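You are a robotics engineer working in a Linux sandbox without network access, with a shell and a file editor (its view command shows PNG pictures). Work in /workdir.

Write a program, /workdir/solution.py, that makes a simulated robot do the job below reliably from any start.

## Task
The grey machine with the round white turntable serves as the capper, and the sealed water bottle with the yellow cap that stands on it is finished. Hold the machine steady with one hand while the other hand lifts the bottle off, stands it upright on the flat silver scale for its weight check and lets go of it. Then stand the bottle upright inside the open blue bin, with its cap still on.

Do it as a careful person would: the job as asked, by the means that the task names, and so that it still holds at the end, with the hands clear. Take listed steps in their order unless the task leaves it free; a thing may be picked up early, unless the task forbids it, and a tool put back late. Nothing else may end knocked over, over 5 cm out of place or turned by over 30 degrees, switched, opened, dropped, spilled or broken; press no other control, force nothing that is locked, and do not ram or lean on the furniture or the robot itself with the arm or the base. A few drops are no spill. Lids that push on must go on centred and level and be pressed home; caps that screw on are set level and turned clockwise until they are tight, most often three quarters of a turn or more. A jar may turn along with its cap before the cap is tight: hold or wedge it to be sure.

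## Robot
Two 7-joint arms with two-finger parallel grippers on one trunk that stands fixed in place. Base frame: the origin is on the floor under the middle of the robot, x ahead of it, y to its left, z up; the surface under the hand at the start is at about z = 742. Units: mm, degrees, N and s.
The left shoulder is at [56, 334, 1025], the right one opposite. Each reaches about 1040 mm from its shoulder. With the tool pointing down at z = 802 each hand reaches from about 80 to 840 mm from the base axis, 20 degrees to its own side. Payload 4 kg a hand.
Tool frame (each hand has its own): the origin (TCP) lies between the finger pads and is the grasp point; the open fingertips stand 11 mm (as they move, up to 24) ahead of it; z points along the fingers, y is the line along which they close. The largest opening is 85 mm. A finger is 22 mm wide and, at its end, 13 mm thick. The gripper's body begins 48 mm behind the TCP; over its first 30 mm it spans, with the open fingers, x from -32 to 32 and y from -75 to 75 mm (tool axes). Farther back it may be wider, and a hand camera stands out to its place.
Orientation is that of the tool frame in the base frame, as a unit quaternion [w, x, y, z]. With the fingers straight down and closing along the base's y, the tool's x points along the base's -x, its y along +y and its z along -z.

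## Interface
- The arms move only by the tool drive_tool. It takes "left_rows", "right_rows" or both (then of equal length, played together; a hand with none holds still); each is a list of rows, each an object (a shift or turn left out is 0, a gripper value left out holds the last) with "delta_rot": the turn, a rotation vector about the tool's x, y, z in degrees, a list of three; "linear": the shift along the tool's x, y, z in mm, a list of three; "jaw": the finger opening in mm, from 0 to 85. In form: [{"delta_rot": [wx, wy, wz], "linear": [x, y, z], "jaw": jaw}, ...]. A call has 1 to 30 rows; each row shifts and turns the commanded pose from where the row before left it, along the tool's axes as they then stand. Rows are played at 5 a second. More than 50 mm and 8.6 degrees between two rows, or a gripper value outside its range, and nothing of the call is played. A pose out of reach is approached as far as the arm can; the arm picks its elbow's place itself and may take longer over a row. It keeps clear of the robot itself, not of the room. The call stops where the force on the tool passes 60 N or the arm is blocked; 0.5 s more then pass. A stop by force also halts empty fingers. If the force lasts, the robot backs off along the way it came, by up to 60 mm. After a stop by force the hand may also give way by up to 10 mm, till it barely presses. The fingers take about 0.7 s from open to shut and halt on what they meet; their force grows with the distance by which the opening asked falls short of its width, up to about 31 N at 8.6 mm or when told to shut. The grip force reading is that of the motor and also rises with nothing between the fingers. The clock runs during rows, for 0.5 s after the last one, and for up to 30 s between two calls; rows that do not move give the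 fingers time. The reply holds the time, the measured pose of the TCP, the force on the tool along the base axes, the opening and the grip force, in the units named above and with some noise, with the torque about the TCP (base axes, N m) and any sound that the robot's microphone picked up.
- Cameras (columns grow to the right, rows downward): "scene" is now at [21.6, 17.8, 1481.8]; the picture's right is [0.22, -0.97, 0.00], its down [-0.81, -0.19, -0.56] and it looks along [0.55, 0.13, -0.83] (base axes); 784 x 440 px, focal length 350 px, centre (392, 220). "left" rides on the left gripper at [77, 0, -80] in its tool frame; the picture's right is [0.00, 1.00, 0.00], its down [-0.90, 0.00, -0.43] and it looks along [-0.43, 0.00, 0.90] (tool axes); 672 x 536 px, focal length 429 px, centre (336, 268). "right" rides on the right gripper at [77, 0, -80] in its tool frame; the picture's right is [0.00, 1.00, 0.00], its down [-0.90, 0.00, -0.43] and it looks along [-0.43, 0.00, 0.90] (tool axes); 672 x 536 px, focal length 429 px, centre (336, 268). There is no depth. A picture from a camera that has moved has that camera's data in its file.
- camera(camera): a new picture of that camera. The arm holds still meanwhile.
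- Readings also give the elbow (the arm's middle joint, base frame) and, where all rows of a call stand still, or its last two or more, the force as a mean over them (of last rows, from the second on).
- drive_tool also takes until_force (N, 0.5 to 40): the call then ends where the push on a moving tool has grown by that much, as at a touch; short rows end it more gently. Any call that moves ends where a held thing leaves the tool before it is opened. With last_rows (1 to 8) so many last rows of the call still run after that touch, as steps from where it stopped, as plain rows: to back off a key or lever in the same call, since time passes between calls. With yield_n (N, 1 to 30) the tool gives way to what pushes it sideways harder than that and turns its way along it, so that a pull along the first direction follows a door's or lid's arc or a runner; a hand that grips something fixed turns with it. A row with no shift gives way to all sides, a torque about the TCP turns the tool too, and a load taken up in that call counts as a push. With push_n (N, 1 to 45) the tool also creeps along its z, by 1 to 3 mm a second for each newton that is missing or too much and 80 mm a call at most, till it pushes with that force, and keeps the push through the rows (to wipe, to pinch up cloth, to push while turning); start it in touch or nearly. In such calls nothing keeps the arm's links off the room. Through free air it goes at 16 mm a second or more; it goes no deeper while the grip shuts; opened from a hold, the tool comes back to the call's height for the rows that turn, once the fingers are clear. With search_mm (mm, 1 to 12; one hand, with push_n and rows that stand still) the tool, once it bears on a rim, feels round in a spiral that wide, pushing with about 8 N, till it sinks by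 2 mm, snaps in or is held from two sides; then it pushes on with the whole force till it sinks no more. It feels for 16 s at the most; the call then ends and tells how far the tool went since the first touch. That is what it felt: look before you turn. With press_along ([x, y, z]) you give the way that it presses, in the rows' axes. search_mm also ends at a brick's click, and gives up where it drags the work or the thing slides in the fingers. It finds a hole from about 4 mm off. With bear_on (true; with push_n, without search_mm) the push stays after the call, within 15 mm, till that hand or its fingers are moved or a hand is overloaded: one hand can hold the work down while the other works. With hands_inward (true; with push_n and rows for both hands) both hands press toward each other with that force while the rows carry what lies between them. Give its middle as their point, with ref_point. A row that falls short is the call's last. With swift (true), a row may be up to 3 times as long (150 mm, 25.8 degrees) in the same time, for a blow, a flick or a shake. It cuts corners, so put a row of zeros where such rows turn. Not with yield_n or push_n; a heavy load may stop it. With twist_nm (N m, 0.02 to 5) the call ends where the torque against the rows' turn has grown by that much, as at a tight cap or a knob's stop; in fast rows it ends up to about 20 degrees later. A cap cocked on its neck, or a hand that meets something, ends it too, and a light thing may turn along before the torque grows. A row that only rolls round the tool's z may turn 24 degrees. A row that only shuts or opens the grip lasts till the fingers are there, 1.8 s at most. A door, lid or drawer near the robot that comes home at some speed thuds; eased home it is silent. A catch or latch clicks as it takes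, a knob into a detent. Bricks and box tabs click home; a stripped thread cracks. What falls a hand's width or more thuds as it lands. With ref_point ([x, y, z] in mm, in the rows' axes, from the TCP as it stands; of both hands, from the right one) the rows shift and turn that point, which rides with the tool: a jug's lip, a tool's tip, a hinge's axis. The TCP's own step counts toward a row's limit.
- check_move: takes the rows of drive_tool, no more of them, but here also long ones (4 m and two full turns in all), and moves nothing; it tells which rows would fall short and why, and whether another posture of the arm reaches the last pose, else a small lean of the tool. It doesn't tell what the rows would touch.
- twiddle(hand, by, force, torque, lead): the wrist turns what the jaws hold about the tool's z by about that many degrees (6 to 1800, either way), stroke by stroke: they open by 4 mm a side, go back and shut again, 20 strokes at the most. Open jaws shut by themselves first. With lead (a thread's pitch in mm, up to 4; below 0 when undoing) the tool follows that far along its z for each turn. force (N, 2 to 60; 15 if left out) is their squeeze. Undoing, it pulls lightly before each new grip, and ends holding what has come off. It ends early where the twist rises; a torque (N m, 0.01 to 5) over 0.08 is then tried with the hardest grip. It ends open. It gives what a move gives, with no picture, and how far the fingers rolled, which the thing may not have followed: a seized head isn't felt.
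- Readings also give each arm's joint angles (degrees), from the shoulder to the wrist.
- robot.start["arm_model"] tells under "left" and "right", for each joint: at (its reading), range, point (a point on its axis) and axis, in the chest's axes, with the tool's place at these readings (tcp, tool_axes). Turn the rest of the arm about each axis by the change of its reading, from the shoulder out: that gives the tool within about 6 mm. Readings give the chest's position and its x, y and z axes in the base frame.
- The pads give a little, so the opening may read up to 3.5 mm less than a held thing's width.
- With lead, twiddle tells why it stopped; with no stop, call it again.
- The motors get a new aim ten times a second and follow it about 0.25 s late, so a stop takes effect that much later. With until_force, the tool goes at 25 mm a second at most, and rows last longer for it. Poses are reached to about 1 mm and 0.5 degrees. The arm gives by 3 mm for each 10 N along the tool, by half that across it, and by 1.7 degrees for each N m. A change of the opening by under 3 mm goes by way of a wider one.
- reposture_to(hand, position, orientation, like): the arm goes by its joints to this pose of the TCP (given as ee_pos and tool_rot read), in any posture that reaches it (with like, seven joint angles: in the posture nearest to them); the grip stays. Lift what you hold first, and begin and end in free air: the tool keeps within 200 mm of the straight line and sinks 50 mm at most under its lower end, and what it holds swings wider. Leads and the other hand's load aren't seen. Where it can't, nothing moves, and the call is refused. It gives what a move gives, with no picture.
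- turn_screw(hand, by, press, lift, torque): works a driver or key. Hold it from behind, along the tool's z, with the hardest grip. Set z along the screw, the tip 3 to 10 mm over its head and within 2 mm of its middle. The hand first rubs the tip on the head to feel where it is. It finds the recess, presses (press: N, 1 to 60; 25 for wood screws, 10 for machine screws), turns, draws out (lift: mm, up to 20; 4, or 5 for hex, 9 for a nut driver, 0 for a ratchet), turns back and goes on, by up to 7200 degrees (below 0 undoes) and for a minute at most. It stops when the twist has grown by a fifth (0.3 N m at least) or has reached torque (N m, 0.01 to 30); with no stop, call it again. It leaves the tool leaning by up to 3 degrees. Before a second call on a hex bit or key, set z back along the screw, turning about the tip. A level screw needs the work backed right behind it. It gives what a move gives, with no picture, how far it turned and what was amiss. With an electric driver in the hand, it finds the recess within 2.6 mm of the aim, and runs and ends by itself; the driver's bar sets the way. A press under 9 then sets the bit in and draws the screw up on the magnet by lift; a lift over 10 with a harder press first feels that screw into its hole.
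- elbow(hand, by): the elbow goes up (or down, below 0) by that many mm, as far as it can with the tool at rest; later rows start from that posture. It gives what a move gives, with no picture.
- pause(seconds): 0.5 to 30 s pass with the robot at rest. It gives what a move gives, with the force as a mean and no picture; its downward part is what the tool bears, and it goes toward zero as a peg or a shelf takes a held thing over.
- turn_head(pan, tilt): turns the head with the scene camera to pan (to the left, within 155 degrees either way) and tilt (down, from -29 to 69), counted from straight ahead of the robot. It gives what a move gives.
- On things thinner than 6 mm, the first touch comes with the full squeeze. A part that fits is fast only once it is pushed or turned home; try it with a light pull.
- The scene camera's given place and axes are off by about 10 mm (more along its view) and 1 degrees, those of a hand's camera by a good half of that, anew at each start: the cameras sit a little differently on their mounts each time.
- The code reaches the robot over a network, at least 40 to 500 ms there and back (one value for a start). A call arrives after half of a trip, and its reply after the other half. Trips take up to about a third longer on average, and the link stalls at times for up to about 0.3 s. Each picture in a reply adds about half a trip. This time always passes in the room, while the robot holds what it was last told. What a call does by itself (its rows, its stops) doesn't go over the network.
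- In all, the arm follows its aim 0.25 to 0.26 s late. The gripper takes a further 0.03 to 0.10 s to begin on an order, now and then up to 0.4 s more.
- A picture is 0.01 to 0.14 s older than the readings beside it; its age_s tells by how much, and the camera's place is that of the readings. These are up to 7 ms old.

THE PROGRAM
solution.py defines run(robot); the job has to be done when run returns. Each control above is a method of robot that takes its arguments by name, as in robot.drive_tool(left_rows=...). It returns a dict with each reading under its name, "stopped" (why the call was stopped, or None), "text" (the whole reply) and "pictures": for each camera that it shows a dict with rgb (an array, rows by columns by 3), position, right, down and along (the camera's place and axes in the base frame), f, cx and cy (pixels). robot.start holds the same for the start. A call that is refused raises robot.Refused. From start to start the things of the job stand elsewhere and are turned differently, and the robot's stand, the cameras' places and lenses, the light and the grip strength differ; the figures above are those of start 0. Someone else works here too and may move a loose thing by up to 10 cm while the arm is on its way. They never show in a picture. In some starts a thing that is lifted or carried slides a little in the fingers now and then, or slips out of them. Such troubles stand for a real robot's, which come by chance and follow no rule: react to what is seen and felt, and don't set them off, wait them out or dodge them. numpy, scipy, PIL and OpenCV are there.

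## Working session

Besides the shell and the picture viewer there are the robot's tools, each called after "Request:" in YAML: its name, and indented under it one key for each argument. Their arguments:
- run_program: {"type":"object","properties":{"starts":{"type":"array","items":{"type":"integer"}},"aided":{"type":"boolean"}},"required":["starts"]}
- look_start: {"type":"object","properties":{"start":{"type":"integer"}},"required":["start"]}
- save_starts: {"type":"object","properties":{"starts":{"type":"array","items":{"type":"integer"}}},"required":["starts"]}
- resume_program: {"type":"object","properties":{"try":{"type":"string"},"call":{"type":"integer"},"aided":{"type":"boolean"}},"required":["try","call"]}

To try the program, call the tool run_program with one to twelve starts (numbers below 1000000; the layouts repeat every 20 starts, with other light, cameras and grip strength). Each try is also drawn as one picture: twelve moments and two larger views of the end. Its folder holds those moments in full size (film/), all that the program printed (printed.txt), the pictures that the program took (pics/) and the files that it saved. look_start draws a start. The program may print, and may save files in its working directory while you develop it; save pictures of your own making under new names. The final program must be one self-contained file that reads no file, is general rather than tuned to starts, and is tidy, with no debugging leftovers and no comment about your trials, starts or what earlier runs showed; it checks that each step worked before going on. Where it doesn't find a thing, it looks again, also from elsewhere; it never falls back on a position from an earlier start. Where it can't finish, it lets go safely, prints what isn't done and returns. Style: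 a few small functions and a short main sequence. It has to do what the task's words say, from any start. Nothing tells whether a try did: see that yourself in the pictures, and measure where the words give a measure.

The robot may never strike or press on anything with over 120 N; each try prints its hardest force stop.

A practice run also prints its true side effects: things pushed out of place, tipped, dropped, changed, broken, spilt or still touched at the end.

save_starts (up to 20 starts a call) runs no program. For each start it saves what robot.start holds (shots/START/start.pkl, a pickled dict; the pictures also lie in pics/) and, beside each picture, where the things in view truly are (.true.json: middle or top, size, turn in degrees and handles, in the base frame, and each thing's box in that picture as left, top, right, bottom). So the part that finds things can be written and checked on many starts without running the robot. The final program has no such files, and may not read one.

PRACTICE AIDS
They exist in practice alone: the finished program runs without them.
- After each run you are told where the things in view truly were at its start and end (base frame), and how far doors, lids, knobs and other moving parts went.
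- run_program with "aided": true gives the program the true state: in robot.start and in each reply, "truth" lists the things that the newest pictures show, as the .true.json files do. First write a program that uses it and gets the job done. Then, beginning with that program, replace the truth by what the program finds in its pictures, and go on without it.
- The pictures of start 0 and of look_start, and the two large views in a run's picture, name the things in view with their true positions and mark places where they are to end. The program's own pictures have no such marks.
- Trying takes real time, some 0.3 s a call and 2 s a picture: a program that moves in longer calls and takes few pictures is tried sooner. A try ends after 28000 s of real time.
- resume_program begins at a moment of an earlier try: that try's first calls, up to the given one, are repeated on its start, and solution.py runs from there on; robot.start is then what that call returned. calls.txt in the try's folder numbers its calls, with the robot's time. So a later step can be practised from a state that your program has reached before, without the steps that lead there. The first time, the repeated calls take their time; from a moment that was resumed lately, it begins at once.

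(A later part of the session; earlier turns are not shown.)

```bash
cd /workdir && cp dev/main.py solution.py && wc -l solution.py && cat solution.py
```

```text
472 solution.py
"""Hold the capper steady, stand its bottle on the scale, then stand the bottle in the blue bin.

The right hand presses on a free corner of the capper; the left hand carries the bottle by its cap.
Lengths are in mm, angles in degrees, and places in the base frame.
"""
import cv2
import numpy as np
from scipy.spatial.transform import Rotation

UP = np.array([0.0, 0.0, 1.0])
BENCH = 740.0

LEFT_SHOULDER = np.array([56.0, 334.0, 1025.0])
ARM_LENGTH, HAND_LENGTH = 720.0, 310.0    # shoulder to wrist (elbow a little bent), wrist to TCP
CAMERA_MOUNT = np.array([77.0, 0.0, -80.0])
CAMERA_DIP = 25.5                         # a hand camera looks this much below its tool
OPEN = 85.0
SIDE_PITCH = 17                           # of the grasp for places too far off to grip from above
HIGH = BENCH + 390                        # an empty hand passes over everything at this height
STANDOFF = 90.0                           # the cap is sighted from this far before it is gripped

SIZE = {"machine": (280, 220, 50), "scale": (220, 170, 18), "bin": (235, 150, 125)}
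DECK = {"machine": 59, "scale": 18, "bin": 4, "bench": 0}       # height at which the bottle stands there
RIM = {"machine": 72, "scale": 18, "bin": 125, "bench": 72}     # height that its foot has to clear there
GOOD_FIT = {"machine": 0.3, "scale": 0.8, "bin": 0.5, "cap": 0.55}
BOTTLE_HEIGHT, CAP_WIDTH, CAP_HEIGHT = 217.0, 32.0, 16.0
GRIP_HEIGHT = BOTTLE_HEIGHT - CAP_HEIGHT
SLACK = 25.0                              # room under the carried bottle, should it slide in the fingers

CELL = 4.0                                # the bench is searched on a grid of such cells
GRID = np.dstack(np.meshgrid(np.arange(50, 1200, CELL), np.arange(-600, 800, CELL)))


class Trouble(Exception):
    """A step did not work."""


# ---------------------------------------------------------------- geometry

def flat(angle):
    return np.array([np.cos(np.radians(angle)), np.sin(np.radians(angle))])


def aim(heading, pitch):
    """Tool axes (columns) for pointing that way and that far down, with the camera on top."""
    z = np.r_[flat(heading) * flat(pitch)[0], -flat(pitch)[1]]
    y = np.r_[flat(heading - 90), 0]
    return np.column_stack([np.cross(y, z), y, z])


def arm_span(point, axes):
    """From the left shoulder to the wrist, with the tool at that pose."""
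    return point - HAND_LENGTH * axes[:, 2] - LEFT_SHOULDER


def heading_to(point, pitch):
    """Point away from the left shoulder, but aside where the wrist would come too close to it."""
    straight = np.degrees(np.arctan2(point[1] - LEFT_SHOULDER[1], point[0] - LEFT_SHOULDER[0]))
    for heading in straight - np.arange(0, 90, 10):
        axes = aim(heading, pitch)
        if np.linalg.norm(arm_span(point - STANDOFF * axes[:, 2], axes)) > 280:
            break
    return heading


def pitch_at(spot):
    """The steepest grasp with which the left hand can lift the bottle over the bin's rim from there."""
    high = np.r_[spot[:2], BENCH + RIM["bin"] + SLACK + GRIP_HEIGHT]
    for pitch in (78, 70, 60):
        if np.linalg.norm(arm_span(high, aim(heading_to(high, pitch), pitch))) < ARM_LENGTH:
            return pitch
    return SIDE_PITCH


# ---------------------------------------------------------------- vision

def colour_masks(rgb):
    """Sort the pixels by their colour relative to the wooden bench, which cancels the light."""
    red, green, blue = cv2.split(np.log(cv2.GaussianBlur(rgb.astype(np.float32), (0, 0), 0.8) + 8))
    warm, yellow = red - green, green - blue
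    wood = (warm > 0.08) & (yellow > 0.5) & (red > 4.2)
    if wood.sum() < 1000:
        raise Trouble("the bench is not in view")
    warm, yellow, light = (c - np.percentile(c[wood], 40) for c in (warm, yellow, green))
    grey = (yellow < -0.45) & (yellow > -0.95) & (warm > -0.45)
    vivid = yellow + np.maximum(light, 0)             # glare makes the cap paler, but brighter
    return {"wood": (abs(warm) < 0.13) & (abs(yellow) < 0.25),
            "cap": np.clip(4 * (vivid - 0.15), 0, 1) * (abs(warm) < 0.22) * (yellow > -0.35),
            "bin": (yellow < -1.0) & (warm < -0.45),
            "scale": grey & (light > -0.3),
            "machine": grey & (yellow < -0.67) & (warm < -0.27) & (light < 0.08) & (light > -0.8)}


def on_plane(picture, values, corner, cell, shape):
    """The pixel values as they fall on a level grid that begins at the corner."""
    lens = np.array([[picture["f"], 0, picture["cx"]], [0, picture["f"], picture["cy"]], [0, 0, 1]])
    axes = np.array([picture["right"], picture["down"], picture["along"]])
    plane = np.column_stack([[cell, 0, 0], [0, cell, 0], corner - picture["position"]])
    return cv2.warpPerspective(values.astype(np.float32), lens @ axes @ plane, shape[::-1],
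                               flags=cv2.WARP_INVERSE_MAP | cv2.INTER_LINEAR)


def contrast(evidence, inside, border_weight):
    """For each cell, the evidence within a shape laid there less that just around it."""
    border = cv2.dilate(inside, np.ones((11, 11))) - inside
    weights = inside / inside.sum() - border_weight * border / border.sum()
    return cv2.filter2D(evidence, -1, weights, borderType=cv2.BORDER_CONSTANT)


def outline(eye, size, spot, yaw, half=75):
    """The cells around the spot that a box standing there hides from the eye."""
    foot = np.array([a * size[0] * flat(yaw) + b * size[1] * flat(yaw + 90)
                     for a in (-0.5, 0.5) for b in (-0.5, 0.5)])
    top = foot + (foot + spot - eye[:2]) * size[2] / (eye[2] - BENCH - size[2])
    hull = cv2.convexHull(np.round(16 * (np.vstack([foot, top]) / CELL + half)).astype(np.int32))
    return cv2.fillConvexPoly(np.zeros((2 * half + 1,) * 2, np.float32), hull, 1.0, shift=4)


def fit_box(picture, name, spot, radius):
    """Spot and yaw at which the thing's outline best covers its colour; None if none does."""
    masks, eye = colour_masks(picture["rgb"]), picture["position"]
    evidence = on_plane(picture, 1.0 * masks[name] - masks["wood"], np.r_[GRID[0, 0], BENCH], CELL, GRID.shape[:2])
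    allowed = (abs(GRID - spot) <= radius).all(axis=2)
    yaw = 0
    for turns in (range(-90, 90, 15), range(-12, 13, 3)):
        fits = []
        for angle in yaw + np.array(turns):
            score = contrast(evidence, outline(eye, SIZE[name], spot, angle), 0.5)[allowed]
            fits.append((score.max(), angle, score.argmax()))
        best, yaw, cell = max(fits)
        spot = GRID[allowed][cell]
    return (spot, (yaw + 90) % 180 - 90) if best > GOOD_FIT[name] else None


def fit_cap(picture, cap, radius):
    """Where near the guess, and as high, the top of an upright cap fits the picture; None if nowhere."""
    eye, corner = picture["position"], cap - [radius, radius, 0]
    evidence = on_plane(picture, colour_masks(picture["rgb"])["cap"], corner, 1, (2 * radius, 2 * radius))
    for _ in range(2):
        lower_end = 60 + (eye - cap)[:2] * CAP_HEIGHT / (eye[2] - cap[2] + CAP_HEIGHT)
        inside = cv2.line(np.zeros((121, 121), np.float32), (60, 60), [round(v) for v in lower_end], 1.0, 30)
        _, best, _, cell = cv2.minMaxLoc(cv2.GaussianBlur(contrast(evidence, inside, 1.0), (0, 0), 1.5))
        cap = corner + [*cell, 0]
    return cap if best > GOOD_FIT["cap"] else None


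# ---------------------------------------------------------------- the robot and what it knows

class Rig:
    def __init__(self, robot):
        self.robot, self.state = robot, dict(robot.start)
        self.places = {}                  # name: (spot, yaw)
        self.scene_error = np.zeros(2)
        self.cap = None                   # the top of the cap, where the bottle last stood
        self.held = False

    def call(self, control, **arguments):
        self.state.update(getattr(self.robot, control)(**arguments))
        return self.state["stopped"]

    def picture(self, camera):
        return self.robot.camera(camera=camera)["pictures"][camera]

    def pose(self, hand="left"):
        turn = Rotation.from_quat(np.roll(self.state[hand + "_tool_rot"], -1))
        return np.array(self.state[hand + "_ee_pos"]), turn.as_matrix()

    def force(self, hand="left"):
        """The mean upward force on the resting tool."""
        self.call("pause", seconds=1)
        return self.state[hand + "_force"][2]

    def grip(self, opening, hand="left"):
        self.call("drive_tool", **{hand + "_rows": [{"jaw": opening}]})

    def drive(self, goal, axes=None, hand="left", step=40, **options):
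        """Go along a straight line; returns why the robot stopped early, if it did."""
        here, now = self.pose(hand)
        turn = Rotation.from_matrix(now.T @ (now if axes is None else axes)).as_rotvec(degrees=True)
        count = int(max(np.linalg.norm(goal - here) / step, np.linalg.norm(turn) / 6)) + 1
        rows = []
        for _ in range(count):
            rows.append({"linear": (now.T @ (goal - here) / count).tolist(), "delta_rot": (turn / count).tolist()})
            now = now @ Rotation.from_rotvec(turn / count, degrees=True).as_matrix()
        for first in range(0, count, 30):
            stopped = self.call("drive_tool", **{hand + "_rows": rows[first:first + 30]}, **options)
            if self.held and self.state["left_opening"] < CAP_WIDTH / 2:
                self.held = False
                raise Trouble("the bottle slipped out of the fingers")
            if stopped:
                return stopped
        return None

    def move(self, goal, axes=None, hand="left", step=40):
        """Go through free air, and make sure of arriving."""
        for _ in range(2):
            stopped = self.drive(goal, axes, hand, step)
            if stopped:
                break
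            if np.linalg.norm(self.pose(hand)[0] - goal) < 10:
                return
        raise Trouble(f"the {hand} hand did not get to {np.round(goal)}: {stopped or 'out of reach'}")

    def view_from(self, point, axes):
        """Bring the left hand as near to a viewpoint as the arm's length allows."""
        span = arm_span(point, axes)
        self.move(point - span * max(0, 1 - ARM_LENGTH / np.linalg.norm(span)), axes)

    def locate(self, name, camera):
        """Update a thing's place from a new picture; says whether it was seen."""
        spot, radius = (self.places[name][0], 150) if name in self.places else ([620, 50], [370, 550])
        error = self.scene_error if camera == "scene" else 0
        fit = fit_box(self.picture(camera), name, np.add(spot, error), radius)
        if fit is not None:
            self.places[name] = (fit[0] - error, fit[1])
        return fit is not None

    def support(self, point, margin=0):
        """The thing that the point lies over, at least the margin from its edges."""
        for name, (spot, yaw) in self.places.items():
            offset = np.array([flat(yaw), flat(yaw + 90)]) @ (point[:2] - spot)
            if (abs(offset) < np.array(SIZE[name][:2]) / 2 - margin).all():
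                return name
        return "bench"

    def see_cap(self, tolerance, error=0):
        """The top of the cap as the left camera sees it, which has to be near where it was."""
        cap = fit_cap(self.picture("left"), self.cap, radius=80)
        if cap is None or np.linalg.norm(cap - error - self.cap) > tolerance:
            raise Trouble("the bottle is no longer where it was")
        return cap


# ---------------------------------------------------------------- looking

def park(rig, hand):
    """Take a hand up and out of the scene camera's way, in a posture that suits its work."""
    spot, axes, joints = {"left": ([450, 330, 1150], aim(-20, 78), [0, 0, 0, 85, 0, 80, 20]),
                          "right": ([480, -480, 1080], aim(240, 110), [-28, 18, 8, 82, -23, 83, -81])}[hand]
    quaternion = np.roll(Rotation.from_matrix(axes).as_quat(), 1).tolist()
    if rig.call("reposture_to", hand=hand, position=spot, orientation=quaternion, like=joints):
        raise Trouble(f"the {hand} arm was stopped on its way aside")


def look_over(rig, spot):
    """Bring the left camera above a spot, with the hand higher than anything near it."""
    pitch = max(pitch_at(spot), 35)
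    heading = heading_to(np.r_[spot, HIGH], pitch)
    axes = aim(heading, pitch)
    eye = spot - flat(heading) * 360 / np.tan(np.radians(pitch + CAMERA_DIP))
    rig.view_from(np.r_[eye - (axes @ CAMERA_MOUNT)[:2], HIGH], axes)


def inspect(rig, name, spots):
    """Locate a thing with the left camera, over one spot after another if need be."""
    for spot in np.array(spots):
        look_over(rig, spot)
        if rig.locate(name, "left"):
            return
    raise Trouble(f"the {name} is not to be seen")


def survey(rig):
    """Find the machine, the scale and the bin, and learn by how much the scene camera is off."""
    park(rig, "right")
    park(rig, "left")
    for pan in (10, 35, -20, 10):
        rig.call("turn_head", pan=pan, tilt=52)
        if all([name in rig.places or rig.locate(name, "scene") for name in SIZE]) and pan == 10:
            break
    for name in SIZE:
        if name not in rig.places:
            inspect(rig, name, [[400, 400], [400, 100], [600, 100], [800, -150]])
    inspect(rig, "scale", rig.places["scale"][0] + [[0, 0], [-60, 80], [-60, -80]])
    close = rig.places["scale"]
    if rig.locate("scale", "scene") and np.linalg.norm(rig.places["scale"][0] - close[0]) < 60:
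        rig.scene_error = rig.places["scale"][0] - close[0]
    rig.places["scale"] = close


def find_bottle(rig):
    """Look for the upright bottle where it was last, then over the machine, the scale and the bin."""
    last = [] if rig.cap is None else [rig.cap[:2]]
    for spot in last + [rig.places[name][0] for name in SIZE]:
        look_over(rig, spot)
        picture = rig.picture("left")
        for name, deck in DECK.items():
            cap = fit_cap(picture, np.r_[spot, BENCH + deck + BOTTLE_HEIGHT], radius=200)
            if cap is not None and rig.support(cap) == name:
                rig.cap = cap
                return
    raise Trouble("the bottle is not to be seen standing upright")


def sight_cap(rig, heading, pitch):
    """Look at the cap from two sides and return the camera's error, which turns with the hand."""
    seen = []
    for axes in (aim(heading - 40, pitch), aim(heading, pitch)):
        rig.view_from(rig.cap - CAP_HEIGHT * UP - STANDOFF * axes[:, 2], axes)
        seen.append(rig.see_cap(tolerance=35))
    error = complex(*(seen[1] - seen[0])[:2]) / (1 - complex(*flat(-40)))
    if abs(error) > 22:
        raise Trouble("the bottle moved between two looks")
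    error = np.array([error.real, error.imag, 0])
    rig.cap = seen[1] - error
    return error


# ---------------------------------------------------------------- handling

def free_corner(rig):
    """Where the shut right fingers rest on the machine: at the front right, away from its key."""
    spot, yaw = rig.places["machine"]
    return np.r_[spot - 114 * flat(yaw) - 87 * flat(yaw + 90), BENCH + SIZE["machine"][2] + 26]


def hold_machine(rig):
    """Press down on the machine's housing with the right hand, and keep pressing."""
    axes = aim(240, 110)
    rig.grip(0, "right")
    for aside in ([0, -30, 120], [-30, -60, 160], [-50, -20, 160]):
        rig.move(free_corner(rig) + aside, axes, "right")
        if not rig.locate("machine", "right"):
            continue
        corner = free_corner(rig)
        rig.move(corner + 35 * UP, axes, "right")
        rig.drive(corner - 12 * UP, axes, "right", step=4, until_force=4)
        if abs(rig.pose("right")[0][2] - corner[2]) < 6:
            rig.call("drive_tool", right_rows=[{}] * 5, push_n=10, bear_on=True, press_along=(-axes.T @ UP).tolist())
            if rig.state["right_force"][2] > 5:
                return
        rig.move(rig.pose("right")[0] + 60 * UP, axes, "right")
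    raise Trouble("the right hand found no hold on the machine")


def release_machine(rig):
    rig.move(rig.pose("right")[0] + 120 * UP, hand="right")
    rig.move(np.array([480.0, -480.0, 1080.0]), hand="right")


def pick_bottle(rig):
    """Grip the cap and lift the bottle just clear; returns the pitch of the grasp."""
    pitch = pitch_at(rig.cap)
    heading = heading_to(rig.cap, pitch)
    axes = aim(heading, pitch)
    error = sight_cap(rig, heading, pitch)
    if rig.support(rig.cap) == "machine" and rig.force("right") < 3:
        hold_machine(rig)
    grip_point = rig.cap - np.r_[4 * axes[:2, 2], CAP_HEIGHT]
    for gap in (45, 0):
        rig.move(grip_point - gap * axes[:, 2], axes, step=15)
        rig.see_cap(tolerance=12, error=error)
    empty = rig.force()
    rig.grip(0)
    if abs(rig.state["left_opening"] - CAP_WIDTH) > 5:
        raise Trouble("the fingers did not close on the cap")
    rig.held = True
    if pitch == SIDE_PITCH:               # the stretched arm is too weak at the shoulder: lift from the wrist
        raised = aim(heading, pitch - 4)
        rig.drive(rig.pose()[0] + HAND_LENGTH * (raised - axes)[:, 2] + 6 * UP, raised, step=8)
    else:
        rig.drive(rig.pose()[0] + SLACK * UP, step=8)
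    if empty - rig.force() < 2:
        raise Trouble("the hand does not feel the bottle's weight")
    return pitch


def carry(rig, spot, height, pitch):
    """Take the held bottle up to the height, and across to the spot."""
    here, goal = rig.pose()[0], np.r_[spot, height]
    if here[2] < height - 20:
        rig.move(np.r_[here[:2], height], step=25)
    rig.move(goal, aim(heading_to(goal, pitch), pitch), step=25)


def lower(rig, level):
    """Lower the held bottle until something bears it; says whether that is at the given level."""
    rest = np.r_[rig.pose()[0][:2], level + GRIP_HEIGHT]
    touched = rig.drive(rest - 12 * UP, step=6, until_force=3)
    return bool(touched) and rig.pose()[0][2] < rest[2] + SLACK


def let_go(rig):
    """Open the left hand, and draw it back and up if it is anywhere near the cap's height."""
    rig.held = False
    rig.grip(OPEN)
    here, axes = rig.pose()
    if here[2] < HIGH - 30:
        rig.drive(here - 60 * axes[:, 2] + 30 * UP, step=25)


def standing_spot(rig, target):
    """The middle of the bin, or of the part of the scale behind its display and key."""
    spot, yaw = rig.places[target]
    return spot + (18 * flat(yaw) if target == "scale" else 0)


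def place_bottle(rig, target, pitch):
    """Stand the held bottle on the target, following that if it has been moved meanwhile."""
    height = BENCH + max(RIM[target], RIM[rig.support(rig.cap)]) + SLACK + GRIP_HEIGHT
    for _ in range(6):
        spot = standing_spot(rig, target)
        carry(rig, spot, height, pitch)
        if target == "scale" or not rig.locate(target, "left"):      # the bottle hides the scale from the hand
            rig.locate(target, "scene")
        if np.linalg.norm(standing_spot(rig, target) - spot) < 10 and lower(rig, BENCH + DECK[target]):
            rig.cap = np.r_[spot, BENCH + DECK[target] + BOTTLE_HEIGHT]
            let_go(rig)
            return
    carry(rig, rig.cap[:2], height, pitch)
    raise Trouble(f"the bottle does not come to rest on the {target}")


def free_left_hand(rig):
    """Stand a held bottle on whatever is under it, let go, and take the hand up."""
    if rig.held:
        rig.held = False
        lower(rig, BENCH)
    let_go(rig)
    rig.drive(np.r_[rig.pose()[0][:2], HIGH])


def check_standing(rig, target):
    """See that the bottle has stayed upright where it was put, and that this is well within the target."""
    look_over(rig, rig.cap[:2])
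    cap = rig.see_cap(tolerance=30)
    rig.locate(target, "left")
    if rig.support(cap, margin=30) != target:
        raise Trouble(f"the bottle does not stand well within the {target}")


def bring_bottle(rig, target):
    """Move the bottle to the target, starting over from where it stands if anything goes wrong."""
    for _ in range(5):
        try:
            find_bottle(rig)
            place_bottle(rig, target, pick_bottle(rig))
            check_standing(rig, target)
            return
        except Trouble as trouble:
            print(f"On the way to the {target}: {trouble}.")
            free_left_hand(rig)
            park(rig, "left")
    raise Trouble("five attempts failed")


def weigh_bottle(rig):
    bring_bottle(rig, "scale")
    rig.call("pause", seconds=2)


def pack_bottle(rig):
    rig.locate("bin", "scene")
    bring_bottle(rig, "bin")


def run(robot):
    rig = Rig(robot)
    steps = [("find the things", survey),
             ("hold the machine", hold_machine),
             ("stand the bottle on the scale", weigh_bottle),
             ("let go of the machine", release_machine),
             ("stand the bottle in the bin", pack_bottle)]
    for done, (_, step) in enumerate(steps):
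        try:
            step(rig)
        except (Trouble, robot.Refused) as trouble:
            print(f"Not done ({trouble}): " + "; ".join(name for name, _ in steps[done:]) + ".")
            free_left_hand(rig)
            rig.drive(rig.pose("right")[0] + 60 * UP, hand="right")
            return
    print("Done: the bottle was weighed and stands in the bin.")
```

Request:
run_program:
  starts: [10000,10021,10042,10063,10084,10105,10126,10147,10168,10189]

```text
start 10000: the program ran to its end; ended at 129 s after 65 calls; force stops 0; side effects: none; picture: runs/015_start10000/film.png
truly, at the start (base frame, mm): turntable scanner middle [823.0, -100.0, 874.0], turned 180.0 degrees; water bottle middle [810.0, -100.0, 906.0], turned 180.0 degrees; bench scale pan top [603.0, 130.0, 758.0], turned -90.0 degrees; bench scale middle [585.0, 130.0, 749.0], turned -90.0 degrees; bench scale tare button middle [499.0, 75.0, 759.0], slid to -0.0 (shut 0.0, open 2.0); pad of test slips middle [565.0, 360.0, 744.0], turned -88.0 degrees; gauge plunger middle [825.0, 275.0, 1063.0], slid to -0.0 (shut 0.0, open 85.0); nut bin middle [320.0, 415.0, 802.0], turned 64.0 degrees; gauge zero key middle [759.0, 215.0, 761.0], slid to -0.0 (shut 0.0, open 2.0); gauge power key middle [759.0, 335.0, 761.0], slid to -0.0 (shut 0.0, open 2.0); batch slip middle [570.0, 510.0, 740.0]; scanner run key middle [697.0, -14.0, 791.0], slid to -0.0 (shut 0.0, open 2.0); force gauge middle [845.0, 275.0, 871.0], turned 180.0 degrees; bench sponge middle [550.0, -70.0, 756.0]
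truly, at the end (base frame, mm): turntable scanner middle [823.0, -100.0, 874.0], turned 180.0 degrees; water bottle middle [306.0, 418.0, 850.0], turned -151.0 degrees; bench scale pan top [603.0, 130.0, 758.0], turned -90.0 degrees; lid middle [306.0, 418.0, 954.0], turned -151.0 degrees; power lead middle [507.0, -480.0, 745.0]; data lead middle [486.0, -519.0, 744.0]; nut bin middle [320.0, 415.0, 802.0], turned 64.0 degrees; red lead middle [534.0, -620.0, 745.0]; flat plug middle [528.0, -325.0, 745.0], turned -124.0 degrees; barrel plug middle [583.0, -343.0, 745.0], turned -138.0 degrees; data lead plug middle [556.0, -655.0, 745.0], turned -179.0 degrees
truly, parts that move: bench scale tare button slides from 0 (shut) to 2 (open) mm: -0 at the start, -0 to -0 on the way, -0 at the end; gauge plunger slides from 0 (shut) to 85 (open) mm: -0 at the start, -0 to -0 on the way, -0 at the end; gauge zero key slides from 0 (shut) to 2 (open) mm: -0 at the start, -0 to -0 on the way, -0 at the end; gauge power key slides from 0 (shut) to 2 (open) mm: -0 at the start, -0 to -0 on the way, -0 at the end; scanner run key slides from 0 (shut) to 2 (open) mm: -0 at the start, -0 to -0 on the way, -0 at the end; scanner platter turns from 0 (shut) to 360 (open) degrees: -0 at the start, -0 to -0 on the way, -0 at the end; lens flap turns from 0 (shut) to 120 (open) degrees: 0 at the start, 0 to 0.6 on the way, 0.6 at the end
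Done: the bottle was weighed and stands in the bin.

start 10021: the program ran to its end; ended at 110 s after 67 calls; force stops 0; side effects: none; picture: runs/015_start10021/film.png
truly, at the start (base frame, mm): turntable scanner middle [873.0, -200.0, 874.0], turned 180.0 degrees; water bottle middle [860.0, -200.0, 906.0], turned 180.0 degrees; bench scale pan top [653.0, 30.0, 758.0], turned -90.0 degrees; parts bin top [349.0, 79.0, 744.0], turned 94.0 degrees; pad of test slips middle [615.0, 260.0, 744.0], turned -88.0 degrees; nut bin middle [349.0, 79.0, 802.0], turned 94.0 degrees; bench sponge middle [600.0, -170.0, 756.0]; bench scale middle [635.0, 30.0, 749.0], turned -90.0 degrees; bench scale tare button middle [549.0, -25.0, 759.0], slid to -0.0 (shut 0.0, open 2.0); flat plug middle [578.0, -425.0, 745.0], turned -124.0 degrees; gauge plunger middle [875.0, 175.0, 1063.0], slid to -0.0 (shut 0.0, open 85.0); barrel plug middle [633.0, -443.0, 745.0], turned -138.0 degrees; batch slip middle [620.0, 410.0, 740.0]; lid middle [860.0, -200.0, 1009.0], turned 180.0 degrees; gauge power key middle [809.0, 235.0, 761.0], slid to -0.0 (shut 0.0, open 2.0); gauge zero key middle [809.0, 115.0, 761.0], slid to -0.0 (shut 0.0, open 2.0)
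truly, at the end (base frame, mm): turntable scanner middle [873.0, -200.0, 874.0], turned 180.0 degrees; water bottle middle [339.0, 73.0, 850.0], turned 170.0 degrees; bench scale pan top [653.0, 30.0, 758.0], turned -90.0 degrees; lid middle [339.0, 73.0, 954.0], turned 170.0 degrees; nut bin middle [349.0, 79.0, 802.0], turned 94.0 degrees; flat plug middle [578.0, -425.0, 745.0], turned -124.0 degrees; power lead middle [557.0, -580.0, 745.0]; data lead middle [535.0, -619.0, 744.0]; barrel plug middle [633.0, -443.0, 745.0], turned -138.0 degrees; bench scale tare button middle [549.0, -25.0, 759.0], slid to -0.0 (shut 0.0, open 2.0); red lead middle [584.0, -720.0, 745.0]
truly, parts that move: bench scale tare button slides from 0 (shut) to 2 (open) mm: -0 at the start, -0 to -0 on the way, -0 at the end; gauge plunger slides from 0 (shut) to 85 (open) mm: -0 at the start, -0 to -0 on the way, -0 at the end; gauge power key slides from 0 (shut) to 2 (open) mm: -0 at the start, -0 to -0 on the way, -0 at the end; gauge zero key slides from 0 (shut) to 2 (open) mm: -0 at the start, -0 to -0 on the way, -0 at the end; scanner run key slides from 0 (shut) to 2 (open) mm: -0 at the start, -0 to -0 on the way, -0 at the end; scanner platter turns from 0 (shut) to 360 (open) degrees: -0 at the start, -0 to -0 on the way, 0 at the end; lens flap turns from 0 (shut) to 120 (open) degrees: 0 at the start, 0 to 0.5 on the way, 0.5 at the end
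Done: the bottle was weighed and stands in the bin.

start 10042: the program ran to its end; ended at 111 s after 67 calls; force stops 0; side effects: none; picture: runs/015_start10042/film.png
truly, at the start (base frame, mm): turntable scanner middle [823.0, -150.0, 874.0], turned 180.0 degrees; water bottle middle [810.0, -150.0, 906.0], turned 180.0 degrees; bench scale pan top [603.0, 80.0, 758.0], turned -90.0 degrees; parts bin top [303.0, 353.0, 744.0], turned -178.0 degrees; bench scale tare button middle [499.0, 25.0, 759.0], slid to -0.0 (shut 0.0, open 2.0); bench sponge middle [550.0, -120.0, 756.0]; nut bin middle [303.0, 353.0, 802.0], turned -178.0 degrees; bench scale middle [585.0, 80.0, 749.0], turned -90.0 degrees; lid middle [810.0, -150.0, 1009.0], turned 180.0 degrees; gauge plunger middle [825.0, 225.0, 1063.0], slid to -0.0 (shut 0.0, open 85.0); pad of test slips middle [565.0, 310.0, 744.0], turned -88.0 degrees; flat plug middle [528.0, -375.0, 745.0], turned -124.0 degrees; scanner run key middle [697.0, -64.0, 791.0], slid to -0.0 (shut 0.0, open 2.0)
truly, at the end (base frame, mm): turntable scanner middle [823.0, -150.0, 874.0], turned 180.0 degrees; water bottle middle [299.0, 346.0, 850.0], turned -163.0 degrees; bench scale pan top [603.0, 80.0, 758.0], turned -90.0 degrees; lid middle [299.0, 346.0, 954.0], turned -163.0 degrees; power lead middle [507.0, -530.0, 745.0]; nut bin middle [303.0, 353.0, 802.0], turned -178.0 degrees; data lead middle [485.0, -569.0, 744.0]; flat plug middle [528.0, -375.0, 745.0], turned -124.0 degrees; barrel plug middle [583.0, -393.0, 745.0], turned -138.0 degrees; lead sleeve middle [495.0, -667.0, 745.0], turned -177.0 degrees; red lead middle [534.0, -670.0, 745.0]; power lead plug middle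 [572.0, -682.0, 745.0], turned 157.0 degrees; data lead plug middle [556.0, -705.0, 745.0], turned -179.0 degrees
truly, parts that move: bench scale tare button slides from 0 (shut) to 2 (open) mm: -0 at the start, -0 to -0 on the way, -0 at the end; gauge plunger slides from 0 (shut) to 85 (open) mm: -0 at the start, -0 to -0 on the way, -0 at the end; scanner run key slides from 0 (shut) to 2 (open) mm: -0 at the start, -0 to -0 on the way, -0 at the end; scanner platter turns from 0 (shut) to 360 (open) degrees: -0 at the start, -0.1 to 0.1 on the way, -0.1 at the end; lens flap turns from 0 (shut) to 120 (open) degrees: 0 at the start, 0 to 0.5 on the way, 0.5 at the end; gauge zero key slides from 0 (shut) to 2 (open) mm: -0 at the start, -0 to -0 on the way, -0 at the end
Done: the bottle was weighed and stands in the bin.

start 10063: the program ran to its end; ended at 112 s after 65 calls; force stops 0; side effects: none; picture: runs/015_start10063/film.png
truly, at the start (base frame, mm): turntable scanner middle [823.0, -100.0, 874.0], turned 180.0 degrees; water bottle middle [810.0, -100.0, 906.0], turned 180.0 degrees; bench scale pan top [603.0, 130.0, 758.0], turned -90.0 degrees; parts bin top [337.0, 196.0, 744.0], turned 5.0 degrees; bench sponge middle [550.0, -70.0, 756.0]; nut bin middle [337.0, 196.0, 802.0], turned 5.0 degrees; flat plug middle [528.0, -325.0, 745.0], turned -124.0 degrees; lid middle [810.0, -100.0, 1009.0], turned 180.0 degrees; bench scale tare button middle [499.0, 75.0, 759.0], slid to -0.0 (shut 0.0, open 2.0); scanner run key middle [697.0, -14.0, 791.0], slid to -0.0 (shut 0.0, open 2.0); barrel plug middle [583.0, -343.0, 745.0], turned -138.0 degrees; bench scale middle [585.0, 130.0, 749.0], turned -90.0 degrees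; gauge plunger middle [825.0, 275.0, 1063.0], slid to -0.0 (shut 0.0, open 85.0); pad of test slips middle [565.0, 360.0, 744.0], turned -88.0 degrees
truly, at the end (base frame, mm): turntable scanner middle [823.0, -100.0, 874.0], turned 180.0 degrees; water bottle middle [322.0, 194.0, 850.0], turned 161.0 degrees; bench scale pan top [603.0, 130.0, 758.0], turned -90.0 degrees; lid middle [322.0, 194.0, 954.0], turned 161.0 degrees; power lead middle [507.0, -480.0, 745.0]; data lead middle [486.0, -519.0, 744.0]; nut bin middle [337.0, 196.0, 802.0], turned 5.0 degrees; lead sleeve middle [495.0, -617.0, 745.0], turned -177.0 degrees; red lead middle [534.0, -620.0, 745.0]; flat plug middle [528.0, -325.0, 745.0], turned -124.0 degrees; barrel plug middle [583.0, -343.0, 745.0], turned -138.0 degrees; power lead plug middle [572.0, -632.0, 745.0], turned 157.0 degrees; data lead plug middle [556.0, -655.0, 745.0], turned -179.0 degrees; bench scale tare button middle [499.0, 75.0, 759.0], slid to -0.0 (shut 0.0, open 2.0)
truly, parts that move: bench scale tare button slides from 0 (shut) to 2 (open) mm: -0 at the start, -0 to -0 on the way, -0 at the end; scanner run key slides from 0 (shut) to 2 (open) mm: -0 at the start, -0 to -0 on the way, -0 at the end; gauge plunger slides from 0 (shut) to 85 (open) mm: -0 at the start, -0 to -0 on the way, -0 at the end; scanner platter turns from 0 (shut) to 360 (open) degrees: -0 at the start, -0 to -0 on the way, -0 at the end; lens flap turns from 0 (shut) to 120 (open) degrees: 0 at the start, 0 to 0.5 on the way, 0.5 at the end; gauge zero key slides from 0 (shut) to 2 (open) mm: -0 at the start, -0 to -0 on the way, -0 at the end; gauge power key slides from 0 (shut) to 2 (open) mm: -0 at the start, -0 to -0 on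 the way, -0 at the end
Done: the bottle was weighed and stands in the bin.

start 10084: the program ran to its end; ended at 110 s after 66 calls; force stops 0; side effects: none; picture: runs/015_start10084/film.png
truly, at the start (base frame, mm): turntable scanner middle [823.0, -200.0, 874.0], turned 180.0 degrees; water bottle middle [810.0, -200.0, 906.0], turned 180.0 degrees; bench scale pan top [603.0, 30.0, 758.0], turned -90.0 degrees; bench sponge middle [550.0, -170.0, 756.0]; lid middle [810.0, -200.0, 1009.0], turned 180.0 degrees; scanner run key middle [697.0, -114.0, 791.0], slid to -0.0 (shut 0.0, open 2.0); pad of test slips middle [565.0, 260.0, 744.0], turned -88.0 degrees; bench scale tare button middle [499.0, -25.0, 759.0], slid to -0.0 (shut 0.0, open 2.0); nut bin middle [334.0, 351.0, 802.0], turned 43.0 degrees; gauge plunger middle [825.0, 175.0, 1063.0], slid to -0.0 (shut 0.0, open 85.0); batch slip middle [570.0, 410.0, 740.0]; flat plug middle [528.0, -425.0, 745.0], turned -124.0 degrees; bench scale middle [585.0, 30.0, 749.0], turned -90.0 degrees; scanner platter middle [810.0, -200.0, 796.0], turned to -0.0 degrees (shut 0.0, open 360.0); barrel plug middle [583.0, -443.0, 745.0], turned -138.0 degrees; gauge power key middle [759.0, 235.0, 761.0], slid to -0.0 (shut 0.0, open 2.0)
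truly, at the end (base frame, mm): turntable scanner middle [823.0, -200.0, 874.0], turned 180.0 degrees; water bottle middle [334.0, 354.0, 850.0], turned -142.0 degrees; bench scale pan top [603.0, 30.0, 758.0], turned -90.0 degrees; lid middle [334.0, 354.0, 954.0], turned -142.0 degrees; flat plug middle [528.0, -425.0, 745.0], turned -124.0 degrees; nut bin middle [334.0, 351.0, 802.0], turned 43.0 degrees; power lead middle [507.0, -580.0, 745.0]; barrel plug middle [583.0, -443.0, 745.0], turned -138.0 degrees; data lead middle [485.0, -619.0, 744.0]; lead sleeve middle [495.0, -717.0, 745.0], turned -177.0 degrees; red lead middle [534.0, -720.0, 745.0]; power lead plug middle [572.0, -732.0, 745.0], turned 157.0 degrees; data lead plug middle [556.0, -755.0, 745.0], turned -179.0 degrees; rubber stamp middle [530.0, 540.0, 779.0], turned -90.0 degrees; batch slip middle [570.0, 410.0, 740.0]; pad of test slips middle [565.0, 260.0, 744.0], turned -88.0 degrees
truly, parts that move: scanner run key slides from 0 (shut) to 2 (open) mm: -0 at the start, -0 to -0 on the way, -0 at the end; bench scale tare button slides from 0 (shut) to 2 (open) mm: -0 at the start, -0 to -0 on the way, -0 at the end; gauge plunger slides from 0 (shut) to 85 (open) mm: -0 at the start, -0 to -0 on the way, -0 at the end; scanner platter turns from 0 (shut) to 360 (open) degrees: -0 at the start, -0 to -0 on the way, -0 at the end; gauge power key slides from 0 (shut) to 2 (open) mm: -0 at the start, -0 to -0 on the way, -0 at the end; gauge zero key slides from 0 (shut) to 2 (open) mm: -0 at the start, -0 to -0 on the way, -0 at the end; lens flap turns from 0 (shut) to 120 (open) degrees: 0 at the start, 0 to 0.5 on the way, 0.5 at the end
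Done: the bottle was weighed and stands in the bin.

start 10105: the program ran to its end; ended at 115 s after 67 calls; force stops 0; side effects: none; picture: runs/015_start10105/film.png
truly, at the start (base frame, mm): turntable scanner middle [823.0, -150.0, 874.0], turned 180.0 degrees; water bottle middle [810.0, -150.0, 906.0], turned 180.0 degrees; bench scale pan top [603.0, 80.0, 758.0], turned -90.0 degrees; parts bin top [384.0, 124.0, 744.0], turned -1.0 degrees; nut bin middle [384.0, 124.0, 802.0], turned -1.0 degrees; pad of test slips middle [565.0, 310.0, 744.0], turned -88.0 degrees; gauge plunger middle [825.0, 225.0, 1063.0], slid to -0.0 (shut 0.0, open 85.0); bench scale middle [585.0, 80.0, 749.0], turned -90.0 degrees; bench scale tare button middle [499.0, 25.0, 759.0], slid to -0.0 (shut 0.0, open 2.0); bench sponge middle [550.0, -120.0, 756.0]; flat plug middle [528.0, -375.0, 745.0], turned -124.0 degrees; gauge zero key middle [759.0, 165.0, 761.0], slid to -0.0 (shut 0.0, open 2.0); gauge power key middle [759.0, 285.0, 761.0], slid to -0.0 (shut 0.0, open 2.0); batch slip middle [570.0, 460.0, 740.0]; lid middle [810.0, -150.0, 1009.0], turned 180.0 degrees; force gauge middle [845.0, 225.0, 871.0], turned 180.0 degrees
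truly, at the end (base frame, mm): turntable scanner middle [823.0, -150.0, 874.0], turned 180.0 degrees; water bottle middle [377.0, 127.0, 850.0], turned 159.0 degrees; bench scale pan top [603.0, 80.0, 758.0], turned -90.0 degrees; lid middle [377.0, 127.0, 954.0], turned 159.0 degrees; power lead middle [507.0, -530.0, 745.0]; data lead middle [485.0, -569.0, 744.0]; nut bin middle [384.0, 124.0, 802.0], turned -1.0 degrees; flat plug middle [528.0, -375.0, 745.0], turned -124.0 degrees; barrel plug middle [583.0, -393.0, 745.0], turned -138.0 degrees; red lead middle [534.0, -670.0, 745.0]; bench scale tare button middle [499.0, 25.0, 759.0], slid to -0.0 (shut 0.0, open 2.0); power lead plug middle [572.0, -682.0, 745.0], turned 157.0 degrees; data lead plug middle [556.0, -705.0, 745.0], turned -179.0 degrees; bench scale middle [585.0, 80.0, 749.0], turned -90.0 degrees
truly, parts that move: gauge plunger slides from 0 (shut) to 85 (open) mm: -0 at the start, -0 to -0 on the way, -0 at the end; bench scale tare button slides from 0 (shut) to 2 (open) mm: -0 at the start, -0 to -0 on the way, -0 at the end; gauge zero key slides from 0 (shut) to 2 (open) mm: -0 at the start, -0 to -0 on the way, -0 at the end; gauge power key slides from 0 (shut) to 2 (open) mm: -0 at the start, -0 to -0 on the way, -0 at the end; scanner run key slides from 0 (shut) to 2 (open) mm: -0 at the start, -0 to -0 on the way, -0 at the end; scanner platter turns from 0 (shut) to 360 (open) degrees: -0 at the start, -0 to -0 on the way, -0 at the end; lens flap turns from 0 (shut) to 120 (open) degrees: 0 at the start, 0 to 0.5 on the way, 0.5 at the end
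Done: the bottle was weighed and stands in the bin.

start 10126: the program ran to its end; ended at 106 s after 67 calls; force stops 0; side effects: none; picture: runs/015_start10126/film.png
truly, at the start (base frame, mm): turntable scanner middle [823.0, -200.0, 874.0], turned 180.0 degrees; water bottle middle [810.0, -200.0, 906.0], turned 180.0 degrees; bench scale pan top [603.0, 30.0, 758.0], turned -90.0 degrees; parts bin top [300.0, 393.0, 744.0], turned 175.0 degrees; bench sponge middle [550.0, -170.0, 756.0]; lid middle [810.0, -200.0, 1009.0], turned 180.0 degrees; bench scale tare button middle [499.0, -25.0, 759.0], slid to -0.0 (shut 0.0, open 2.0); bench scale middle [585.0, 30.0, 749.0], turned -90.0 degrees; pad of test slips middle [565.0, 260.0, 744.0], turned -88.0 degrees; flat plug middle [528.0, -425.0, 745.0], turned -124.0 degrees; scanner run key middle [697.0, -114.0, 791.0], slid to -0.0 (shut 0.0, open 2.0); barrel plug middle [583.0, -443.0, 745.0], turned -138.0 degrees; nut bin middle [300.0, 393.0, 802.0], turned 175.0 degrees; gauge plunger middle [825.0, 175.0, 1063.0], slid to -0.0 (shut 0.0, open 85.0); scanner platter middle [810.0, -200.0, 796.0], turned to -0.0 degrees (shut 0.0, open 360.0); batch slip middle [570.0, 410.0, 740.0]
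truly, at the end (base frame, mm): turntable scanner middle [823.0, -200.0, 874.0], turned 180.0 degrees; water bottle middle [308.0, 379.0, 850.0], turned -133.0 degrees; bench scale pan top [603.0, 30.0, 758.0], turned -90.0 degrees; lid middle [308.0, 379.0, 954.0], turned -133.0 degrees; flat plug middle [528.0, -425.0, 745.0], turned -124.0 degrees; barrel plug middle [583.0, -443.0, 745.0], turned -138.0 degrees; power lead middle [507.0, -580.0, 745.0]; nut bin middle [300.0, 393.0, 802.0], turned 175.0 degrees; data lead middle [485.0, -619.0, 744.0]; red lead middle [534.0, -720.0, 745.0]; data lead plug middle [556.0, -755.0, 745.0], turned -179.0 degrees; rubber stamp middle [530.0, 540.0, 779.0], turned -90.0 degrees
truly, parts that move: bench scale tare button slides from 0 (shut) to 2 (open) mm: -0 at the start, -0 to -0 on the way, -0 at the end; scanner run key slides from 0 (shut) to 2 (open) mm: -0 at the start, -0 to -0 on the way, -0 at the end; gauge plunger slides from 0 (shut) to 85 (open) mm: -0 at the start, -0 to -0 on the way, -0 at the end; scanner platter turns from 0 (shut) to 360 (open) degrees: -0 at the start, -0 to 0.1 on the way, 0.1 at the end; gauge zero key slides from 0 (shut) to 2 (open) mm: -0 at the start, -0 to -0 on the way, -0 at the end; lens flap turns from 0 (shut) to 120 (open) degrees: 0 at the start, 0 to 0.5 on the way, 0.5 at the end; gauge power key slides from 0 (shut) to 2 (open) mm: -0 at the start, -0 to -0 on the way, -0 at the end
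Done: the bottle was weighed and stands in the bin.

start 10147: the program ran to its end; ended at 107 s after 65 calls; force stops 0; side effects: none; picture: runs/015_start10147/film.png
truly, at the start (base frame, mm): turntable scanner middle [823.0, -200.0, 874.0], turned 180.0 degrees; water bottle middle [810.0, -200.0, 906.0], turned 180.0 degrees; bench scale pan top [603.0, 30.0, 758.0], turned -90.0 degrees; parts bin top [298.0, 208.0, 744.0], turned -173.0 degrees; bench sponge middle [550.0, -170.0, 756.0]; nut bin middle [298.0, 208.0, 802.0], turned -173.0 degrees; lid middle [810.0, -200.0, 1009.0], turned 180.0 degrees; flat plug middle [528.0, -425.0, 745.0], turned -124.0 degrees; bench scale tare button middle [499.0, -25.0, 759.0], slid to -0.0 (shut 0.0, open 2.0); bench scale middle [585.0, 30.0, 749.0], turned -90.0 degrees; gauge plunger middle [825.0, 175.0, 1063.0], slid to -0.0 (shut 0.0, open 85.0); barrel plug middle [583.0, -443.0, 745.0], turned -138.0 degrees; pad of test slips middle [565.0, 260.0, 744.0], turned -88.0 degrees
truly, at the end (base frame, mm): turntable scanner middle [823.0, -200.0, 874.0], turned 180.0 degrees; water bottle middle [307.0, 197.0, 850.0], turned -173.0 degrees; bench scale pan top [603.0, 30.0, 758.0], turned -90.0 degrees; lid middle [307.0, 197.0, 954.0], turned -173.0 degrees; flat plug middle [528.0, -425.0, 745.0], turned -124.0 degrees; power lead middle [507.0, -580.0, 745.0]; barrel plug middle [583.0, -443.0, 745.0], turned -138.0 degrees; nut bin middle [298.0, 208.0, 802.0], turned -173.0 degrees; data lead middle [485.0, -619.0, 744.0]; red lead middle [534.0, -720.0, 745.0]; data lead plug middle [556.0, -755.0, 745.0], turned -179.0 degrees
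truly, parts that move: bench scale tare button slides from 0 (shut) to 2 (open) mm: -0 at the start, -0 to -0 on the way, -0 at the end; gauge plunger slides from 0 (shut) to 85 (open) mm: -0 at the start, -0 to -0 on the way, -0 at the end; gauge zero key slides from 0 (shut) to 2 (open) mm: -0 at the start, -0 to -0 on the way, -0 at the end; scanner run key slides from 0 (shut) to 2 (open) mm: -0 at the start, -0 to -0 on the way, -0 at the end; scanner platter turns from 0 (shut) to 360 (open) degrees: -0 at the start, -0 to -0 on the way, -0 at the end; lens flap turns from 0 (shut) to 120 (open) degrees: 0 at the start, 0 to 0.5 on the way, 0.5 at the end; gauge power key slides from 0 (shut) to 2 (open) mm: -0 at the start, -0 to -0 on the way, -0 at the end
Done: the bottle was weighed and stands in the bin.

start 10168: the program ran to its end; ended at 146 s after 86 calls; force stops 0; side effects: none; picture: runs/015_start10168/film.png
truly, at the start (base frame, mm): turntable scanner middle [873.0, -100.0, 874.0], turned 180.0 degrees; water bottle middle [860.0, -100.0, 906.0], turned 180.0 degrees; bench scale pan top [653.0, 130.0, 758.0], turned -90.0 degrees; parts bin top [388.0, 234.0, 744.0], turned 150.0 degrees; nut bin middle [388.0, 234.0, 802.0], turned 150.0 degrees; bench sponge middle [600.0, -70.0, 756.0]; bench scale tare button middle [549.0, 75.0, 759.0], slid to -0.0 (shut 0.0, open 2.0); flat plug middle [578.0, -325.0, 745.0], turned -124.0 degrees; bench scale middle [635.0, 130.0, 749.0], turned -90.0 degrees; barrel plug middle [633.0, -343.0, 745.0], turned -138.0 degrees
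truly, at the end (base frame, mm): turntable scanner middle [873.0, -100.0, 874.0], turned 180.0 degrees; water bottle middle [392.0, 238.0, 850.0], turned -170.0 degrees; bench scale pan top [653.0, 130.0, 758.0], turned -90.0 degrees; lid middle [392.0, 238.0, 954.0], turned -170.0 degrees; data lead middle [536.0, -519.0, 744.0]; power lead middle [557.0, -480.0, 745.0]; nut bin middle [388.0, 234.0, 802.0], turned 150.0 degrees; red lead middle [584.0, -620.0, 745.0]; flat plug middle [578.0, -325.0, 745.0], turned -124.0 degrees; barrel plug middle [633.0, -343.0, 745.0], turned -138.0 degrees; power lead plug middle [622.0, -632.0, 745.0], turned 157.0 degrees; data lead plug middle [606.0, -655.0, 745.0], turned -179.0 degrees; bench scale tare button middle [549.0, 75.0, 759.0], slid to -0.0 (shut 0.0, open 2.0); bench scale middle [635.0, 130.0, 749.0], turned -90.0 degrees
truly, parts that move: bench scale tare button slides from 0 (shut) to 2 (open) mm: -0 at the start, -0 to -0 on the way, -0 at the end; gauge plunger slides from 0 (shut) to 85 (open) mm: -0 at the start, -0 to -0 on the way, -0 at the end; scanner run key slides from 0 (shut) to 2 (open) mm: -0 at the start, -0 to -0 on the way, -0 at the end; scanner platter turns from 0 (shut) to 360 (open) degrees: -0 at the start, -0 to -0 on the way, -0 at the end; lens flap turns from 0 (shut) to 120 (open) degrees: 0 at the start, 0 to 0.5 on the way, 0.5 at the end; gauge zero key slides from 0 (shut) to 2 (open) mm: -0 at the start, -0 to -0 on the way, -0 at the end; gauge power key slides from 0 (shut) to 2 (open) mm: -0 at the start, -0 to -0 on the way, -0 at the end
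On the way to the bin: the bottle slipped out of the fingers.
Done: the bottle was weighed and stands in the bin.

start 10189: the program ran to its end; ended at 112 s after 65 calls; force stops 0; side effects: none; picture: runs/015_start10189/film.png
truly, at the start (base frame, mm): turntable scanner middle [873.0, -100.0, 874.0], turned 180.0 degrees; water bottle middle [860.0, -100.0, 906.0], turned 180.0 degrees; bench scale pan top [653.0, 130.0, 758.0], turned -90.0 degrees; parts bin top [383.0, 469.0, 744.0], turned -86.0 degrees; bench sponge middle [600.0, -70.0, 756.0]; nut bin middle [383.0, 469.0, 802.0], turned -86.0 degrees; flat plug middle [578.0, -325.0, 745.0], turned -124.0 degrees; bench scale tare button middle [549.0, 75.0, 759.0], slid to -0.0 (shut 0.0, open 2.0); lid middle [860.0, -100.0, 1009.0], turned 180.0 degrees; barrel plug middle [633.0, -343.0, 745.0], turned -138.0 degrees
truly, at the end (base frame, mm): turntable scanner middle [873.0, -100.0, 874.0], turned 180.0 degrees; water bottle middle [380.0, 471.0, 850.0], turned -139.0 degrees; bench scale pan top [653.0, 130.0, 758.0], turned -90.0 degrees; parts bin top [383.0, 469.0, 744.0], turned -86.0 degrees; lid middle [380.0, 471.0, 954.0], turned -139.0 degrees; data lead middle [536.0, -519.0, 744.0]; power lead middle [557.0, -480.0, 745.0]; nut bin middle [383.0, 469.0, 802.0], turned -86.0 degrees; red lead middle [584.0, -620.0, 745.0]; flat plug middle [578.0, -325.0, 745.0], turned -124.0 degrees; barrel plug middle [633.0, -343.0, 745.0], turned -138.0 degrees; rubber stamp middle [580.0, 640.0, 779.0], turned -90.0 degrees; batch slip middle [620.0, 510.0, 740.0]
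truly, parts that move: bench scale tare button slides from 0 (shut) to 2 (open) mm: -0 at the start, -0 to -0 on the way, -0 at the end; gauge plunger slides from 0 (shut) to 85 (open) mm: -0 at the start, -0 to -0 on the way, -0 at the end; scanner run key slides from 0 (shut) to 2 (open) mm: -0 at the start, -0 to -0 on the way, -0 at the end; gauge zero key slides from 0 (shut) to 2 (open) mm: -0 at the start, -0 to -0 on the way, -0 at the end; scanner platter turns from 0 (shut) to 360 (open) degrees: -0 at the start, -0 to -0 on the way, 0 at the end; lens flap turns from 0 (shut) to 120 (open) degrees: 0 at the start, 0 to 0.5 on the way, 0.5 at the end; gauge power key slides from 0 (shut) to 2 (open) mm: -0 at the start, -0 to -0 on the way, -0 at the end
Done: the bottle was weighed and stands in the bin.
```

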